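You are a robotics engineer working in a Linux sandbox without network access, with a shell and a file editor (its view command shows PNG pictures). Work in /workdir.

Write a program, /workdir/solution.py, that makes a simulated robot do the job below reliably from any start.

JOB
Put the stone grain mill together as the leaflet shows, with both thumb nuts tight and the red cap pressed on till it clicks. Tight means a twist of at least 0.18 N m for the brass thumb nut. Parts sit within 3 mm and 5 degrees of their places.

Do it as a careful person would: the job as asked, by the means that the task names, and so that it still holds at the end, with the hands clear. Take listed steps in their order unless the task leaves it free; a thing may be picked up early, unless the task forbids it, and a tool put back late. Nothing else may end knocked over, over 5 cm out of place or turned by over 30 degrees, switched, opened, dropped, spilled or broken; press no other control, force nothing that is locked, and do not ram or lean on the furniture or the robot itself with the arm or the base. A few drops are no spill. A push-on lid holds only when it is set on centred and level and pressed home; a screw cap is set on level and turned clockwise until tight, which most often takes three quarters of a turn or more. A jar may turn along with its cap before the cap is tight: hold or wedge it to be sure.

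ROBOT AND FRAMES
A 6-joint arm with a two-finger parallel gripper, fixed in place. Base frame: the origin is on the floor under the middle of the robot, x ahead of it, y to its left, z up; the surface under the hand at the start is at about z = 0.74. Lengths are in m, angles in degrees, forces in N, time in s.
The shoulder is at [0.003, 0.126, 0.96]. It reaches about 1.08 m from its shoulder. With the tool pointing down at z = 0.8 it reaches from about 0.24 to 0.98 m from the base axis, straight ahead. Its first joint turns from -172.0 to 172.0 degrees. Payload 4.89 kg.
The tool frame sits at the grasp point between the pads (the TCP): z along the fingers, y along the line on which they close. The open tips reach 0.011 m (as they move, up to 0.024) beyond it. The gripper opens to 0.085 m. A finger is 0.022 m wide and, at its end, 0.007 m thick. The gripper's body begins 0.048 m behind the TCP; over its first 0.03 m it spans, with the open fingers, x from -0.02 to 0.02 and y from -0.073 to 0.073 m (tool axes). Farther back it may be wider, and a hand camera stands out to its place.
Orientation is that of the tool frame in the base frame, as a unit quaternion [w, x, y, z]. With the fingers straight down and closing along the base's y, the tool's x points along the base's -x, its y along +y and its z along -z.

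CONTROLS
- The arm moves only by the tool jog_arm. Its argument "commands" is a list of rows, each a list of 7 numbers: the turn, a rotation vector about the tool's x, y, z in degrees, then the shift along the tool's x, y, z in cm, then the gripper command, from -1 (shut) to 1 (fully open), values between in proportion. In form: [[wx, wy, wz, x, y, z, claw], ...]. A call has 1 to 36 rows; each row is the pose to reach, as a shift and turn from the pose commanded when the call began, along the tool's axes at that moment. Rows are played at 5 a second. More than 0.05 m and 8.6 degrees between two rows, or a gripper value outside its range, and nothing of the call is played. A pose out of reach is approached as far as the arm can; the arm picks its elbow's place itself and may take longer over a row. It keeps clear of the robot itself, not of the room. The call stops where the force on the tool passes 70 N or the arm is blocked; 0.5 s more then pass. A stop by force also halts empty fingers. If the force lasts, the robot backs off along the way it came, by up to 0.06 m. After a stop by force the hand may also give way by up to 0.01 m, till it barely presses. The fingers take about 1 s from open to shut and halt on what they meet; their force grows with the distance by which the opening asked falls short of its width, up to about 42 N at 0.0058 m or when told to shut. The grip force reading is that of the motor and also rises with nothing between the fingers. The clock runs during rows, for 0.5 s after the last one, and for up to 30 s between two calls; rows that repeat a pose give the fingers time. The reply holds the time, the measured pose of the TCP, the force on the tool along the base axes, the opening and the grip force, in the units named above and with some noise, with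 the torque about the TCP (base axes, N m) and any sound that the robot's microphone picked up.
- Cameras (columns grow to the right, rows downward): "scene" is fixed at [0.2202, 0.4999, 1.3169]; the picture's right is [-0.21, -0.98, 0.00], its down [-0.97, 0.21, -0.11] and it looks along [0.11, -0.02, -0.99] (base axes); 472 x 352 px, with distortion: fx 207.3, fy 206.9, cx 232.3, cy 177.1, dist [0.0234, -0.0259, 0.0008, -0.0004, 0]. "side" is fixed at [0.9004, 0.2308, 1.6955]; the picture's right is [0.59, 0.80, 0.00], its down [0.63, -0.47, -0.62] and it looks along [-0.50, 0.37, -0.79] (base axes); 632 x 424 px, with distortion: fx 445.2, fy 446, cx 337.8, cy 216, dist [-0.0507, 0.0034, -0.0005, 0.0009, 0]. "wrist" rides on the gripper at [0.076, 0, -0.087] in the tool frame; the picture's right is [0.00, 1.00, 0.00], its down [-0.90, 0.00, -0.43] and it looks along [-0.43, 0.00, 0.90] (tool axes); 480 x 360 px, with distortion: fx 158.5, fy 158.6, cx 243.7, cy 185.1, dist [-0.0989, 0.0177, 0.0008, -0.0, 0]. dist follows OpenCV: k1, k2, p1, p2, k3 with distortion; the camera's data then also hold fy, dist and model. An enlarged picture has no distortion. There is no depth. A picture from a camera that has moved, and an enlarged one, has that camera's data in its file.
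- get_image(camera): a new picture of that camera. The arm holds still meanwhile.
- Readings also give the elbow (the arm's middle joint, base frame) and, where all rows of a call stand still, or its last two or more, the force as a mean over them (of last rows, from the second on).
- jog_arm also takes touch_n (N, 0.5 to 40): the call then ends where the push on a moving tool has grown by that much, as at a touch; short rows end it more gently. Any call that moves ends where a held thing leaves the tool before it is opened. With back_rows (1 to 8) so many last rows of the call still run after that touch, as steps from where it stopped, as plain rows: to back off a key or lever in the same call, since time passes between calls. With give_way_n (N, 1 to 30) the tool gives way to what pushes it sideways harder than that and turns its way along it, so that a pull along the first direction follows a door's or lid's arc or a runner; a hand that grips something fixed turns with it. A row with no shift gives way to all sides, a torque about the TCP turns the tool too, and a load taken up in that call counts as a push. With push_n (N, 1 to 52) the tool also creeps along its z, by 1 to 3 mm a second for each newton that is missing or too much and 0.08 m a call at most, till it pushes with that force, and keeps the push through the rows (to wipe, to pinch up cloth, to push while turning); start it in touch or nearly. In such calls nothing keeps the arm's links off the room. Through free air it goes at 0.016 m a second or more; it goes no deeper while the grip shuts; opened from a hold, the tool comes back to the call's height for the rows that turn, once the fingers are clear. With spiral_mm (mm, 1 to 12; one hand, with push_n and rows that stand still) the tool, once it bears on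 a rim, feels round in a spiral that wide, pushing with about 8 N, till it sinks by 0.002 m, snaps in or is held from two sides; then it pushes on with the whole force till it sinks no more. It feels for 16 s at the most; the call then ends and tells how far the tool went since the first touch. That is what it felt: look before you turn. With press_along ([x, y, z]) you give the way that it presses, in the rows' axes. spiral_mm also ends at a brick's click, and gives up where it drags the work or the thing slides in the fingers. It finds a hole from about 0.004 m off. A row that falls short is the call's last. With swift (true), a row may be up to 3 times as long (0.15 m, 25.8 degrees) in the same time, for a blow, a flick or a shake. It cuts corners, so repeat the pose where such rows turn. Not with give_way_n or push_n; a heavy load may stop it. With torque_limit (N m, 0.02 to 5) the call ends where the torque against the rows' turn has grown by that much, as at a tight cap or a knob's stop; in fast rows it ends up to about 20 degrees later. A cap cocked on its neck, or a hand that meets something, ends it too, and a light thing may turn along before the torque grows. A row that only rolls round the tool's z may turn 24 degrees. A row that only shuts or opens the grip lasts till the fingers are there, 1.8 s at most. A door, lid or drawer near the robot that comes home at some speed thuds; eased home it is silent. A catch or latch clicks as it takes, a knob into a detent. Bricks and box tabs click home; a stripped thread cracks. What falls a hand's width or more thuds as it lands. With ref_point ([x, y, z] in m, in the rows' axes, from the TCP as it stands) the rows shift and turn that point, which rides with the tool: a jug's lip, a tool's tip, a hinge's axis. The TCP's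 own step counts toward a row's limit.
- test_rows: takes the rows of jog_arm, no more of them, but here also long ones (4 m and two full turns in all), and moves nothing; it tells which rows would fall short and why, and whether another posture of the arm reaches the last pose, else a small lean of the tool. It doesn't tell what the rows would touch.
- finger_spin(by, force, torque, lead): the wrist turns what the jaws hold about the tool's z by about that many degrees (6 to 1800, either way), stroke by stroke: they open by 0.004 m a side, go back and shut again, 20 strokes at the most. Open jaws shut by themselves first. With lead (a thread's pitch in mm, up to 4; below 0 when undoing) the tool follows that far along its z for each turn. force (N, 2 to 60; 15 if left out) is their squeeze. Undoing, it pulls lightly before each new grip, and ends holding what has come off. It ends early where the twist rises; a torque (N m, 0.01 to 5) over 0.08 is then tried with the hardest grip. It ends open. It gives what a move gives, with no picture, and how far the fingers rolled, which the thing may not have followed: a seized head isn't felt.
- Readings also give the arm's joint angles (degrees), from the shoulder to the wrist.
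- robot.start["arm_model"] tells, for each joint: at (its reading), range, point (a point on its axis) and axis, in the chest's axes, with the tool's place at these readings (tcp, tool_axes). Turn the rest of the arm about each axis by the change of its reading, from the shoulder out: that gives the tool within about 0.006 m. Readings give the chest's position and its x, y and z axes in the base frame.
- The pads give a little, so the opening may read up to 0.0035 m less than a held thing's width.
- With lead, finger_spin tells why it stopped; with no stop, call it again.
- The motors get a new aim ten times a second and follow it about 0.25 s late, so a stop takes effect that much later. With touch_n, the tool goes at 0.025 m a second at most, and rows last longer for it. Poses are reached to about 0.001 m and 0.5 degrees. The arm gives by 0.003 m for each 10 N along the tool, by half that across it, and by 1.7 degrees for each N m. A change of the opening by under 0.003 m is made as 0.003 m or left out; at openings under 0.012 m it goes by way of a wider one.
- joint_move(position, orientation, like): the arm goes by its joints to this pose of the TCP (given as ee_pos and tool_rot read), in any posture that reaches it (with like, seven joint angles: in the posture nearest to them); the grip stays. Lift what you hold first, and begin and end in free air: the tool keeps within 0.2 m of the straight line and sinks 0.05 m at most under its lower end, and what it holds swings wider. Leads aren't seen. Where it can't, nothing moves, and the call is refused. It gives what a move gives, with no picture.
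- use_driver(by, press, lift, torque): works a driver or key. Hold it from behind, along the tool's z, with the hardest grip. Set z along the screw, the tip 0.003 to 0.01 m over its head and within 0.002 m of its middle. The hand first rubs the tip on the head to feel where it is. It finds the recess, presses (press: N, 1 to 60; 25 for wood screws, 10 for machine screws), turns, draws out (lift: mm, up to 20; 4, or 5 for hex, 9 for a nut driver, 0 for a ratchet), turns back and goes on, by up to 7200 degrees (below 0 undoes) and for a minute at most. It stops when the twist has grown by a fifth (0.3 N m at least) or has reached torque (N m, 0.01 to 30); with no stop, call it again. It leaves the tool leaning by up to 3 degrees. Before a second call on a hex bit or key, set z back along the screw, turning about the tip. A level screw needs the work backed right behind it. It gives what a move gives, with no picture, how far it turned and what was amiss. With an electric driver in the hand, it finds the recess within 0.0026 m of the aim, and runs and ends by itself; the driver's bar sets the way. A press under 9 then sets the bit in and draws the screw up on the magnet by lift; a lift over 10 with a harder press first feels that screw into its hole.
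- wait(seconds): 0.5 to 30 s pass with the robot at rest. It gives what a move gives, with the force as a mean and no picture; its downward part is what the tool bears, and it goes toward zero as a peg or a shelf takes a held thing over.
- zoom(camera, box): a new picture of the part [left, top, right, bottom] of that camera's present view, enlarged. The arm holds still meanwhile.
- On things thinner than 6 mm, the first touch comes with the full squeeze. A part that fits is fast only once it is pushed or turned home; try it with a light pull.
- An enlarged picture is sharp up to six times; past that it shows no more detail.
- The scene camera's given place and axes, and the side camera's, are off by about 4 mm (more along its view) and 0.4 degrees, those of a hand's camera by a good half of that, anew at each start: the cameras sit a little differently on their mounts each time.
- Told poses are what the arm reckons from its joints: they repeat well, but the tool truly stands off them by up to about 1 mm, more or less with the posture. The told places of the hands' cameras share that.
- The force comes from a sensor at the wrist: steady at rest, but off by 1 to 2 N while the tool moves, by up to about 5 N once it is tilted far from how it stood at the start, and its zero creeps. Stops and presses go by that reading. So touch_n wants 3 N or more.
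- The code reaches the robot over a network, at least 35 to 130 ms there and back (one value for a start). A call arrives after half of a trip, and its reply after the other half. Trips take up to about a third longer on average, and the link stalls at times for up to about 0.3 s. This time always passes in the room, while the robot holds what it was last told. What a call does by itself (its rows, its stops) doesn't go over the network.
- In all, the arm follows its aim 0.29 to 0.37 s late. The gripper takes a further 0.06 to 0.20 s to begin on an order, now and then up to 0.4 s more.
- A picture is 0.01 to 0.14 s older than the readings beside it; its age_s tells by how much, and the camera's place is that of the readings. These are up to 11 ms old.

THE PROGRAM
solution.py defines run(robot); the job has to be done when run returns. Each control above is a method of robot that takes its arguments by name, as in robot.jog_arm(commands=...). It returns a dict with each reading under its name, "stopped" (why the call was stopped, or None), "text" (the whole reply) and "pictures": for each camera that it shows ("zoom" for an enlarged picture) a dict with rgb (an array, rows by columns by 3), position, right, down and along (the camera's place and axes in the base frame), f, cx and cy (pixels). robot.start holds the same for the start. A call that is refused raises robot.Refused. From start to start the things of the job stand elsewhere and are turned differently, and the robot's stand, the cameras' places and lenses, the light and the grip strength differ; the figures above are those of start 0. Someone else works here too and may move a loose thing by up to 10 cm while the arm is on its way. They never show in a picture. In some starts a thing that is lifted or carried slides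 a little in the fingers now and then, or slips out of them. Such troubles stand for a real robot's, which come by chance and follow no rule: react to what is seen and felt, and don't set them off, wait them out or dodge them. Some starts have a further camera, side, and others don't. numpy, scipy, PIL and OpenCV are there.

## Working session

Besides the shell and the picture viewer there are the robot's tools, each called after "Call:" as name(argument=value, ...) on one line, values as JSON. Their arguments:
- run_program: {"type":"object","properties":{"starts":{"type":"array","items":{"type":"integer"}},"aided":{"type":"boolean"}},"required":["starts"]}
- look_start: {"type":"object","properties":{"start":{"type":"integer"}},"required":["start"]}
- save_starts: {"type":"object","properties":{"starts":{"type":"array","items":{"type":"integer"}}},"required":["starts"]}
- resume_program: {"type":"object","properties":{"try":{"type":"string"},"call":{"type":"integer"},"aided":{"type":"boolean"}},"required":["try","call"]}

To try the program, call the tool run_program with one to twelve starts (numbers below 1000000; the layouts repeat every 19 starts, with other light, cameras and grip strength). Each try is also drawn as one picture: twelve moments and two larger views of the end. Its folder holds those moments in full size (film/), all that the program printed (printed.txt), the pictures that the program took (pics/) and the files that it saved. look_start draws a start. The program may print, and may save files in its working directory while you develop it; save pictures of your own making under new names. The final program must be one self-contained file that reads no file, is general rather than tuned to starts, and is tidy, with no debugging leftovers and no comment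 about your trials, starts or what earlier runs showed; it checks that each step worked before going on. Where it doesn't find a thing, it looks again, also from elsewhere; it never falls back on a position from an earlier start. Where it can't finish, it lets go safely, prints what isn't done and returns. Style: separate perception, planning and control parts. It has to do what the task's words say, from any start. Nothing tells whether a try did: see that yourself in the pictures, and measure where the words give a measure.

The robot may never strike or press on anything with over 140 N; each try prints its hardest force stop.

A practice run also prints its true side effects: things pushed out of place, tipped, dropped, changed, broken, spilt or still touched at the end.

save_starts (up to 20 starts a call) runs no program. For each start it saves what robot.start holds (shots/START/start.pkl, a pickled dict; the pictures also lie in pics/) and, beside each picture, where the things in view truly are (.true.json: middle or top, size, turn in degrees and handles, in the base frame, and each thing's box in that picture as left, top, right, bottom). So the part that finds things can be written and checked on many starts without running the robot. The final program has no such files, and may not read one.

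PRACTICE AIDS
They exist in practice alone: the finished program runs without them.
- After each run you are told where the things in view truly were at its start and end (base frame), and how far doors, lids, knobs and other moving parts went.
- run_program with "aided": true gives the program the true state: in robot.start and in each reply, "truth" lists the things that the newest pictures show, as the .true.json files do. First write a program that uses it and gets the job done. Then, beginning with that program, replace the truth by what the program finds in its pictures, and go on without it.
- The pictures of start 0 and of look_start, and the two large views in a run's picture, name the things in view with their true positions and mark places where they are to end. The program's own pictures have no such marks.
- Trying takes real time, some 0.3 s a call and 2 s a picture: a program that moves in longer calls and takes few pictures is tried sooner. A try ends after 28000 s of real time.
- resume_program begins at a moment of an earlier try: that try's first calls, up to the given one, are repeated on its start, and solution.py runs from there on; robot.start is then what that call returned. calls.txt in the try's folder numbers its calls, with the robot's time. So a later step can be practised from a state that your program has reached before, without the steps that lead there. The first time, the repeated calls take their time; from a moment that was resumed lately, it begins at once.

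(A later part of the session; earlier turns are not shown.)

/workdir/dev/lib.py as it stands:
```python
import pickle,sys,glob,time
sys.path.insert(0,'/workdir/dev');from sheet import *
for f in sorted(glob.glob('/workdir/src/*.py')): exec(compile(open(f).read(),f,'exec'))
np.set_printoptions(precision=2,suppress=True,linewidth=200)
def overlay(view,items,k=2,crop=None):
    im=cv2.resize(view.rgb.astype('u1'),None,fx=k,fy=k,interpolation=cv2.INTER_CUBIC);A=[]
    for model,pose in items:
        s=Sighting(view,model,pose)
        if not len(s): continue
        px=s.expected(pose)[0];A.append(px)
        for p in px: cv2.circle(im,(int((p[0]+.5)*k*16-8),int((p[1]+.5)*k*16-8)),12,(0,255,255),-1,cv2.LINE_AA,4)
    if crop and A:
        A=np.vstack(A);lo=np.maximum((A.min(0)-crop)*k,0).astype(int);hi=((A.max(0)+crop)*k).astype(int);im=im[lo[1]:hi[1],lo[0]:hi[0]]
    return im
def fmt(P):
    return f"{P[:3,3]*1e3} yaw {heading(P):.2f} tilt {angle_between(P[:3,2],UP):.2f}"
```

Call:
run_program(starts=[3,7], aided=true)

```text
start 3: the program ran to its end; ended at 502 s after 322 calls; force stops 0; side effects: gm drawer is still touched; picture: runs/020_start3/film.png
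truly, at the start (base frame, m): beech mill stand middle [0.311, 0.711, 0.851], turned -10.0 degrees; bronze bush middle [0.445, 0.63, 0.765], turned -144.0 degrees; flat-sided bed stone middle [-0.025, 0.655, 0.762], turned 0.0 degrees; steel spindle middle [-0.008, 0.77, 0.84], turned 0.0 degrees; white spacer ring middle [-0.029, 0.551, 0.756], turned -55.0 degrees; round runner stone middle [0.09, 0.655, 0.768], turned 0.0 degrees; beech casing middle [0.495, 0.768, 0.781], turned -9.0 degrees; copper hopper middle [0.665, 0.745, 0.778], turned 0.0 degrees; dark bridge bar middle [0.59, 0.635, 0.758], turned 0.0 degrees; black crank middle [0.094, 0.77, 0.789], turned 0.0 degrees; flour catcher middle [0.308, 0.522, 0.77], turned -21.0 degrees; black sleeve middle [0.399, 0.58, 0.777], turned -177.0 degrees; black sleeve middle [0.485, 0.675, 0.777], turned -89.0 degrees; brass thumb nut middle [0.611, 0.581, 0.759], turned 21.0 degrees; brass thumb nut middle [0.514, 0.589, 0.759], turned -146.0 degrees; red spindle cap middle [0.421, 0.498, 0.759], turned -34.0 degrees
truly, at the end (base frame, m): beech mill stand middle [0.316, 0.74, 0.851], turned -10.0 degrees; bronze bush middle [0.445, 0.63, 0.765], turned -144.0 degrees; flat-sided bed stone middle [-0.025, 0.655, 0.762], turned 0.0 degrees; steel spindle middle [-0.008, 0.77, 0.84], turned 0.0 degrees; white spacer ring middle [-0.029, 0.551, 0.756], turned -55.0 degrees; round runner stone middle [0.09, 0.655, 0.768], turned 0.0 degrees; beech casing middle [0.495, 0.768, 0.781], turned -9.0 degrees; copper hopper middle [0.665, 0.745, 0.778], turned 0.0 degrees; dark bridge bar middle [0.59, 0.635, 0.758], turned 0.0 degrees; black crank middle [0.094, 0.77, 0.789], turned 0.0 degrees; flour catcher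 middle [0.295, 0.621, 0.781], turned -10.0 degrees; black sleeve middle [0.399, 0.58, 0.777], turned -177.0 degrees; black sleeve middle [0.485, 0.675, 0.777], turned -89.0 degrees; brass thumb nut middle [0.611, 0.581, 0.759], turned 21.0 degrees; brass thumb nut middle [0.514, 0.589, 0.759], turned -146.0 degrees; red spindle cap middle [0.421, 0.498, 0.759], turned -34.0 degrees
ouch at[  0.96 -80.53   0.  ] F=[ 0.1 -0.3 -0.5] T=[0.07 0.01 0.  ] w=68.0 
    #268 jog_ar [5] touch at[ -0.47 -80.48  -0.1 ] F=[ 0.4 -1.  -0.9] T=[ 0.03  0.05 -0.03] w=68.0 
    #271 jog_ar [5] touch at[  0.1  -80.27   1.7 ] F=[-0.4 -0.3 -1. ] T=[ 0.01 -0.07 -0.01] w=68.0 
    #274 jog_ar [5] touch at[ -0.14 -79.75  -0.04] F=[-0.6 -0.8  0.1] T=[ 0.04 -0.01 -0.03] w=68.0 
    #277 jog_ar [5] touch at[  0.78 -79.48  -0.35] F=[-0.6 -0.7 -0.4] T=[ 0.01 -0.03 -0.04] w=68.0 
    #280 jog_ar [5] touch at[ -0.49 -79.61  -0.14] F=[-0.8 -0.9 -0.5] T=[ 0.04 -0.06 -0.04] w=68.0 
    #283 jog_ar [5] touch at[  0.96 -79.4    0.24] F=[-0.1 -0.2 -0.6] T=[ 0.02  0.02 -0.03] w=68.0 
    #286 jog_ar [5] touch at[ -0.51 -79.12   0.05] F=[ 0.2 -0.5 -0.5] T=[ 0.09 -0.01 -0.05] w=68.0 
    #289 jog_ar [5] touch at[  0.55 -79.02  -0.05] F=[-0.4 -0.1 -0.9] T=[-0.04 -0.04 -0.04] w=68.0 
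    #292 jog_ar [5] touch at[ -0.69 -79.07   0.15] F=[ 0.6 -0.7 -0.8] T=[ 0.02  0.   -0.04] w=68.0 
    #295 jog_ar [5] touch at[ -0.58 -79.13  -0.04] F=[ 0.8 -0.3 -1.4] T=[ 0.   -0.04 -0.11] w=68.0 
    #298 jog_ar [5] touch at[ -0.44 -78.74  -0.12] F=[ 0.5 -0.1  0. ] T=[-0.04  0.   -0.17] w=68.0 
    #301 jog_ar [5] touch at[ -0.31 -79.16   0.84] F=[ 0.8 -0.6 -1.5] T=[ 0.   -0.05 -0.13] w=68.0 
    #304 jog_ar [5] touch at[ -0.86 -80.45   0.03] F=[0.3 0.5 0.2] T=[-0.05 -0.01 -0.06] w=68.0 
    #307 jog_ar [5] touch at[ -0.61 -78.83  -0.06] F=[-0.2 -0.6  0.2] T=[ 0.02  0.06 -0.04] w=68.0 
    #310 jog_ar [5] touch at[ -0.55 -79.02  -0.13] F=[0.7 0.5 0.5] T=[-0.05  0.02 -0.21] w=68.0 
    #313 jog_ar [5] touch at[  0.13 -78.44   0.29] F=[-0.1  0.1 -0.2] T=[ 0.02 -0.05  0.  ] w=68.0 
    #316 jog_ar [5] touch at[ -1.2  -78.07  -0.16] F=[ 1.3  0.  -0.4] T=[ 0.05 -0.01 -0.08] w=68.0 
    #319 jog_ar [5] touch at[ -0.67 -77.84   0.74] F=[ 0.8 -0.2 -1.3] T=[-0.01  0.   -0.04] w=68.0 
    #322 jog_ar [5] touch at[ -0.81 -77.44  -0.17] F=[ 1.1  0.2 -0.4] T=[-0.03  0.09 -0.17] w=68.0 
!!! SETBACK the flour catcher doesn't go in #322
Traceback (most recent call last):
  File "solution.py", line 1787, in do
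    {DRAWER: self.fit_drawer, NUT: self.fit_nut, CAP: self.fit_cap}.get(step.model, self.fit_part)(step)
    ~~~~~~~~~~~~~~~~~~~~~~~~~~~~~~~~~~~~~~~~~~~~~~~~~~~~~~~~~~~~~~~~~~~~~~~~~~~~~~~~~~~~~~~~~~~~~~^^^^^^
  File "solution.py", line 1718, in fit_drawer
    raise Setback("the flour catcher doesn't go in")
<run_path>.Setback: the flour catcher doesn't go in
END real 355 s, cpu 29, sim 502 s, calls 322

start 7: the program ran to its end; ended at 250 s after 121 calls; force stops 0; side effects: gm bush is still touched; picture: runs/020_start7/film.png
truly, at the start (base frame, m): beech mill stand middle [0.282, 0.584, 0.851], turned -172.0 degrees; bronze bush middle [0.266, 0.353, 0.765], turned 30.0 degrees; flat-sided bed stone middle [0.058, 0.327, 0.762], turned -163.0 degrees; steel spindle middle [-0.008, 0.57, 0.84], turned 0.0 degrees; white spacer ring middle [-0.025, 0.351, 0.756], turned 173.0 degrees; round runner stone middle [0.09, 0.455, 0.768], turned 0.0 degrees; beech casing middle [0.488, 0.55, 0.781], turned -179.0 degrees; copper hopper middle [0.614, 0.57, 0.778], turned -178.0 degrees; dark bridge bar middle [0.642, 0.368, 0.758], turned 80.0 degrees; black crank middle [0.094, 0.57, 0.789], turned 0.0 degrees; flour catcher middle [0.185, 0.345, 0.77], turned 0.0 degrees; black sleeve middle [0.573, 0.304, 0.777], turned 178.0 degrees; black sleeve middle [0.312, 0.401, 0.777], turned -127.0 degrees; brass thumb nut middle [0.361, 0.317, 0.759], turned -92.0 degrees; brass thumb nut middle [0.712, 0.427, 0.759], turned -35.0 degrees; red spindle cap middle [0.456, 0.464, 0.759], turned 82.0 degrees
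truly, at the end (base frame, m): beech mill stand middle [0.282, 0.584, 0.851], turned -172.0 degrees; bronze bush middle [0.279, 0.585, 0.827], turned 54.0 degrees; flat-sided bed stone middle [0.058, 0.327, 0.762], turned -163.0 degrees; steel spindle middle [-0.008, 0.57, 0.84], turned 0.0 degrees; white spacer ring middle [-0.025, 0.351, 0.756], turned 173.0 degrees; round runner stone middle [0.09, 0.455, 0.768], turned 0.0 degrees; beech casing middle [0.488, 0.55, 0.781], turned -179.0 degrees; copper hopper middle [0.614, 0.57, 0.778], turned -178.0 degrees; dark bridge bar middle [0.642, 0.368, 0.758], turned 80.0 degrees; black crank middle [0.094, 0.57, 0.789], turned 0.0 degrees; flour catcher middle [0.278, 0.616, 0.778], turned -172.0 degrees; black sleeve middle [0.573, 0.304, 0.777], turned 178.0 degrees; black sleeve middle [0.312, 0.401, 0.777], turned -127.0 degrees; brass thumb nut middle [0.361, 0.317, 0.759], turned -92.0 degrees; brass thumb nut middle [0.712, 0.427, 0.759], turned -35.0 degrees; red spindle cap middle [0.456, 0.464, 0.759], turned 82.0 degrees
 -0.   -0.14]
    see flour catcher #49 e0.57 p0.29 s0.60 d[-0.13  0.16  0.21  1.31  0.14 -0.23]
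  trim err [ 0.14  0.32 -0.09] [ 0.04 -0.03  0.26]
  TRUE flour catcher [ -0.5 -32.2  26. ] foot 8 yaw 0.0 tilt 0 | stand [0.282, 0.584, 0.851] -172.0
do ['bronze bush'] #64 t=160
pick ['bronze bush'] #64 t=160
    see bronze bush #70 e0.67 p0.50 s0.92 d[-0.33 -0.47 -0.64 -0.32 -0.3  -0.14]
  held bronze bush w 27.6 lean -0 F [-0.16 -0.03 -0.19]
    see stand #80 e0.72 p0.77 s0.85 d[ 0.04 -0.25  0.52 -0.01 -0.02  0.02]
    see bronze bush #81 e0.59 p0.18 s0.83 d[ 1.34 -2.78 -5.4  -1.73 -1.06  0.3 ]
  trim err [ 0.03 -0.17 -0.06] [ 0.06  0.25 -0.01]
    #85 jog_ar [5] touch at[-0.21  0.11 56.94] F=[-0.1  1.1  0.9] T=[-0.15  0.    0.01] w=27.2 
    #88 jog_ar [5] touch at[-1.33  0.77 56.64] F=[0.8 0.3 1.6] T=[0.01 0.05 0.  ] w=27.2 
    #91 jog_ar [5] touch at[ 0.41 -0.49 56.74] F=[ 0.5 -0.1  0.9] T=[0.05 0.05 0.  ] w=27.2 
    #94 jog_ar [5] touch at[-0.94 -0.7  56.94] F=[ 0.6 -0.2  0.1] T=[0.01 0.08 0.  ] w=27.2 
    #97 jog_ar [5] touch at[ 0.75  0.47 56.94] F=[0.8 0.4 0.1] T=[-0.05  0.12  0.01] w=27.2 
    #100 jog_ar [5] touch at[-1.48  0.39 56.74] F=[0.5 1.1 0.8] T=[-0.1   0.08  0.  ] w=27.2 
    #103 jog_ar [5] touch at[ 1.4   0.07 56.94] F=[ 1.1 -0.6  0.6] T=[0.08 0.16 0.01] w=27.2 
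    #106 jog_ar [5] touch at[ 0.19  0.75 57.14] F=[-0.1  0.4  0.4] T=[-0.04 -0.01  0.01] w=27.2 
    #109 jog_ar [5] touch at[-0.44 -0.77 56.94] F=[1.1 1.3 1.2] T=[-0.14  0.13  0.01] w=27.2 
    #112 jog_ar [5] touch at[-1.11  0.84 56.94] F=[1.  0.4 0.7] T=[-0.03  0.13  0.01] w=27.2 
    #115 jog_ar [5] touch at[ 0.59 -0.62 57.14] F=[0.6 0.7 0.6] T=[-0.07  0.07  0.01] w=27.2 
    #118 jog_ar [5] touch at[-1.59 -1.01 56.94] F=[-0.5  1.1  0.5] T=[-0.09 -0.06  0.  ] w=27.2 
    #121 jog_ar [5] touch at[ 0.71  0.88 56.84] F=[ 0.8 -0.1  0.5] T=[0.02 0.13 0.  ] w=27.2 
  LOWER bronze bush gap 8.9 in stand [ 0.71  0.88 56.84] yaw -170.0 tilt 0.3 F [ 0.8 -0.1  0.5]
!!! SETBACK the bronze bush doesn't go on #121
Traceback (most recent call last):
  File "solution.py", line 1787, in do
    {DRAWER: self.fit_drawer, NUT: self.fit_nut, CAP: self.fit_cap}.get(step.model, self.fit_part)(step)
    ~~~~~~~~~~~~~~~~~~~~~~~~~~~~~~~~~~~~~~~~~~~~~~~~~~~~~~~~~~~~~~~~~~~~~~~~~~~~~~~~~~~~~~~~~~~~~~^^^^^^
  File "solution.py", line 1701, in fit_part
    raise Setback(f"the {step.model.name} doesn't go on")
<run_path>.Setback: the bronze bush doesn't go on
END real 163 s, cpu 31, sim 250 s, calls 121
```

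```bash
cd /workdir && head -30 runs/020_start3/printed.txt | cut -c1-170; head -20 runs/020_start7/printed.txt | cut -c1-170; python3 dev/dbg.py 020_start7 76-81
```

```text
survey [] #0 t=0
  cam [ 2.49  0.26  4.79 -0.27  0.3  -0.25] stand [311.23 710.56 752.4 ] yaw -10.1 tilt 0.1 missing []
find_missing [] #32 t=73
  cam [ 2.49  0.26  4.79 -0.27  0.3  -0.25] stand [311.23 710.56 752.4 ] yaw -10.1 tilt 0.1 missing []
do ['flour catcher'] #32 t=73
pick ['flour catcher'] #32 t=73
    see flour catcher #37 e0.65 p0.58 s0.82 d[-0.65 -0.01 -0.56  0.02 -0.39 -0.03]
  held flour catcher w 68.0 lean -8 F [-0.06  0.08 -0.87]
    see stand #48 e0.70 p0.72 s0.53 d[-0.06  0.24  0.34  0.04 -0.07  0.01]
    see flour catcher #49 e0.57 p0.63 s0.77 d[-0.32  0.43  0.05  0.47  0.2   0.19]
  trim err [0.11 0.27 0.36] [ 0.18  0.21 -0.09]
    #52 jog_ar [5] touch at[  -0.16 -111.22    8.91] F=[-0.3  0.2 -1.4] T=[-0.06 -0.05 -0.01] w=68.0 
    #55 jog_ar [5] touch at[   1.29 -113.09    9.51] F=[-0.2  0.2 -1. ] T=[-0.05 -0.04 -0.02] w=68.0 
    #58 jog_ar [5] touch at[  -0.64 -112.74    8.96] F=[ 0.2  0.3 -0.8] T=[-0.07  0.01  0.01] w=68.0 
    #61 jog_ar [5] touch at[  -0.07 -112.68    9.66] F=[-0.5  0.4 -0.8] T=[-0.08 -0.1  -0.01] w=68.0 
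    #64 jog_ar [5] touch at[  -0.7  -112.24    8.16] F=[-0.4 -0.3 -0.8] T=[ 0.   -0.06  0.01] w=68.0 
    #67 jog_ar [5] touch at[   1.01 -112.32   10.37] F=[-0.8 -0.9 -0.9] T=[-0.01 -0.1   0.02] w=68.0 
    #70 jog_ar [5] touch at[  -0.97 -112.21    7.37] F=[-0.3 -0.5 -0.7] T=[ 0.03 -0.07  0.02] w=68.0 
    #73 jog_ar [5] touch at[   0.74 -111.54    8.36] F=[-0.7 -0.1 -1.1] T=[ 0.   -0.11 -0.01] w=68.0 
    #76 jog_ar [5] touch at[  -1.09 -110.83    9.35] F=[-0.5 -0.5 -1.1] T=[ 0.04 -0.1   0.  ] w=68.0 
    #79 jog_ar [5] touch at[   1.18 -110.43    8.85] F=[-0.6 -0.1 -0.8] T=[-0.01 -0.1  -0.03] w=68.0 
    #82 jog_ar [5] touch at[  -1.31 -109.55    9.45] F=[-0.6 -0.1 -0.5] T=[ 0.   -0.11 -0.01] w=68.0 
    #85 jog_ar [5] touch at[  -0.15 -109.24   10.15] F=[-0.4  0.4 -0.7] T=[-0.09 -0.09  0.  ] w=68.0 
    #88 jog_ar [5] touch at[  -0.25 -109.18    7.84] F=[-0.2 -0.6 -0.8] T=[ 0.02 -0.06 -0.01] w=68.0 
    #91 jog_ar [5] touch at[   0.18 -109.3     7.34] F=[-0.3 -0.3 -0.7] T=[ 0.01 -0.06  0.01] w=68.0 
    #94 jog_ar [5] touch at[  -0.38 -109.      8.54] F=[-0.6 -0.6 -0.8] T=[ 0.02 -0.09 -0.04] w=68.0 
    #97 jog_ar [5] touch at[  -0.81 -108.87    8.64] F=[-0.2  0.  -0.4] T=[-0.03 -0.05 -0.01] w=68.0 
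    #100 jog_ar [5] touch at[   0.23 -107.87    7.24] F=[-1.1 -0.2 -0.7] T=[-0.08 -0.16 -0.04] w=68.0 
    #103 jog_ar [5] touch at[  -0.26 -107.69    8.49] F=[-0.4 -0.5 -1.1] T=[ 0.05 -0.07  0.01] w=68.0 
    #106 jog_ar [5] touch at[  -0.44 -107.83    6.99] F=[-1.  -0.7 -0.9] T=[ 0.04 -0.17 -0.03] w=68.0 
survey [] #0 t=0
  cam [ 1.83 -2.88 -3.48  0.03 -0.03 -0.05] stand [282.46 583.89 752.45] yaw -171.6 tilt 0.0 missing []
find_missing [] #29 t=62
  cam [ 1.83 -2.88 -3.48  0.03 -0.03 -0.05] stand [282.46 583.89 752.45] yaw -171.6 tilt 0.0 missing []
do ['flour catcher'] #29 t=62
pick ['flour catcher'] #29 t=62
    see flour catcher #34 e0.69 p0.45 s0.83 d[-0.5  -0.11  0.27  0.37 -0.25  0.09]
  held flour catcher w 68.0 lean 0 F [-0.21 -0.55 -0.65]
    see stand #48 e0.75 p0.75 s0.54 d[ 0.13  0.11  0.53  0.08 -0.   -0.14]
    see flour catcher #49 e0.57 p0.29 s0.60 d[-0.13  0.16  0.21  1.31  0.14 -0.23]
  trim err [ 0.14  0.32 -0.09] [ 0.04 -0.03  0.26]
  TRUE flour catcher [ -0.5 -32.2  26. ] foot 8 yaw 0.0 tilt 0 | stand [0.282, 0.584, 0.851] -172.0
do ['bronze bush'] #64 t=160
pick ['bronze bush'] #64 t=160
    see bronze bush #70 e0.67 p0.50 s0.92 d[-0.33 -0.47 -0.64 -0.32 -0.3  -0.14]
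  held bronze bush w 27.6 lean -0 F [-0.16 -0.03 -0.19]
    see stand #80 e0.72 p0.77 s0.85 d[ 0.04 -0.25  0.52 -0.01 -0.02  0.02]
    see bronze bush #81 e0.59 p0.18 s0.83 d[ 1.34 -2.78 -5.4  -1.73 -1.06  0.3 ]
  trim err [ 0.03 -0.17 -0.06] [ 0.06  0.25 -0.01]
    #85 jog_ar [5] touch at[-0.21  0.11 56.94] F=[-0.1  1.1  0.9] T=[-0.15  0.    0.01] w=27.2 
```

View /workdir/m1.png

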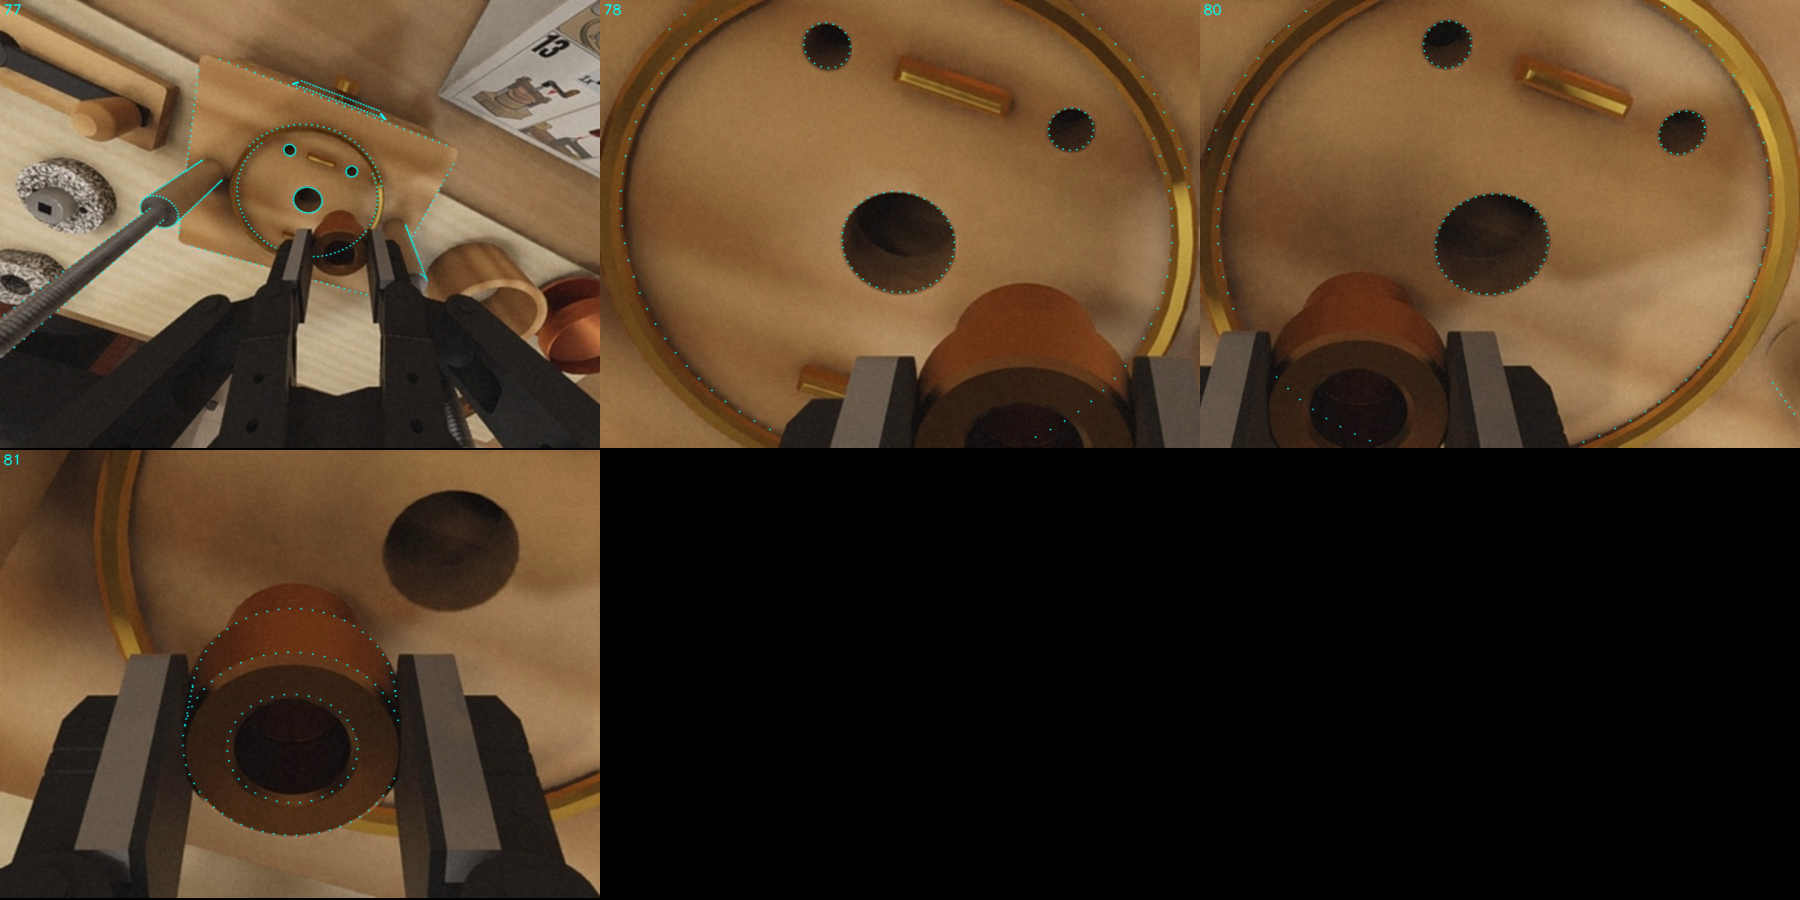

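```bash
cd /workdir && sed -n 5,28p runs/017_start3/printed.txt | cut -c1-170; python3 dev/dbg.py 020_start3 33-49
```

```text
do ['flour catcher'] #32 t=72
pick ['flour catcher'] #32 t=72
    see flour catcher #37 e0.64 p0.58 s0.82 d[-0.44 -0.09 -0.37 -0.04 -0.29 -0.07]
  held flour catcher w 68.0 lean -8 F [-0.5  -0.08 -1.14]
    see stand #48 e0.72 p0.72 s0.59 d[-0.33  0.33  0.1  -0.   -0.01  0.04]
    see flour catcher #49 e0.56 p0.69 s0.77 d[-0.25  0.16 -0.16  0.29 -0.01  0.01]
  trim err [0.39 0.83 0.63] [-0.16  0.33  0.05]
    #55 jog_ar [5] touch at[   0.13 -114.06    9.68] F=[-0.3 -0.1 -0.7] T=[-0.01 -0.06 -0.02] w=68.0 
    #58 jog_ar [5] touch at[   1.03 -114.      9.38] F=[-0.7 -0.3 -1.1] T=[-0.07 -0.12 -0.05] w=68.0 
    #61 jog_ar [5] touch at[  -0.63 -113.79    9.88] F=[-0.4 -0.3 -0.8] T=[-0.06 -0.1  -0.04] w=68.0 
    #64 jog_ar [5] touch at[  -0.01 -113.88   10.28] F=[-0.6 -0.8 -0.6] T=[ 0.01 -0.09 -0.03] w=68.0 
    #67 jog_ar [5] touch at[   0.1  -111.62    8.68] F=[-0.7 -0.7 -0.9] T=[ 0.02 -0.11 -0.03] w=68.0 
    #70 jog_ar [5] touch at[   1.06 -113.58    8.78] F=[-0.2 -0.4 -0.8] T=[ 0.02 -0.05  0.  ] w=68.0 
    #73 jog_ar [5] touch at[  -0.37 -113.54    9.08] F=[-0.4 -0.9 -0.6] T=[ 0.   -0.06 -0.04] w=68.0 
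    #76 jog_ar [5] touch at[  -0.69 -113.49    9.68] F=[-0.6 -0.9 -0.8] T=[ 0.01 -0.1  -0.03] w=68.0 
    #79 jog_ar [5] touch at[   0.34 -111.27    7.18] F=[-0.4 -0.2 -0.2] T=[-0.12 -0.1  -0.05] w=68.0 
    #82 jog_ar [5] touch at[   1.2  -113.26   10.08] F=[-0.7 -0.4 -0.6] T=[-0.02 -0.12 -0.03] w=68.0 
  TRUE flour catcher [ -0.2 -33.5  26. ] foot 8 yaw 0.0 tilt 0 | stand [0.311, 0.712, 0.851] -10.0
do ['bronze bush'] #94 t=193
pick ['bronze bush'] #94 t=193
    see bronze bush #100 e0.64 p0.49 s0.92 d[-0.09  0.63  0.1   0.09 -0.06 -0.79]
  held bronze bush w 27.6 lean 0 F [-0.6   0.   -0.84]
    see stand #113 e0.75 p0.81 s0.77 d[ 0.32  0.72 -0.04  0.07 -0.07 -0.08]
    see bronze bush #114 e0.56 p0.24 s0.89 d[ 0.04 -0.6  -0.1  -0.03  0.04 -0.  ]
```

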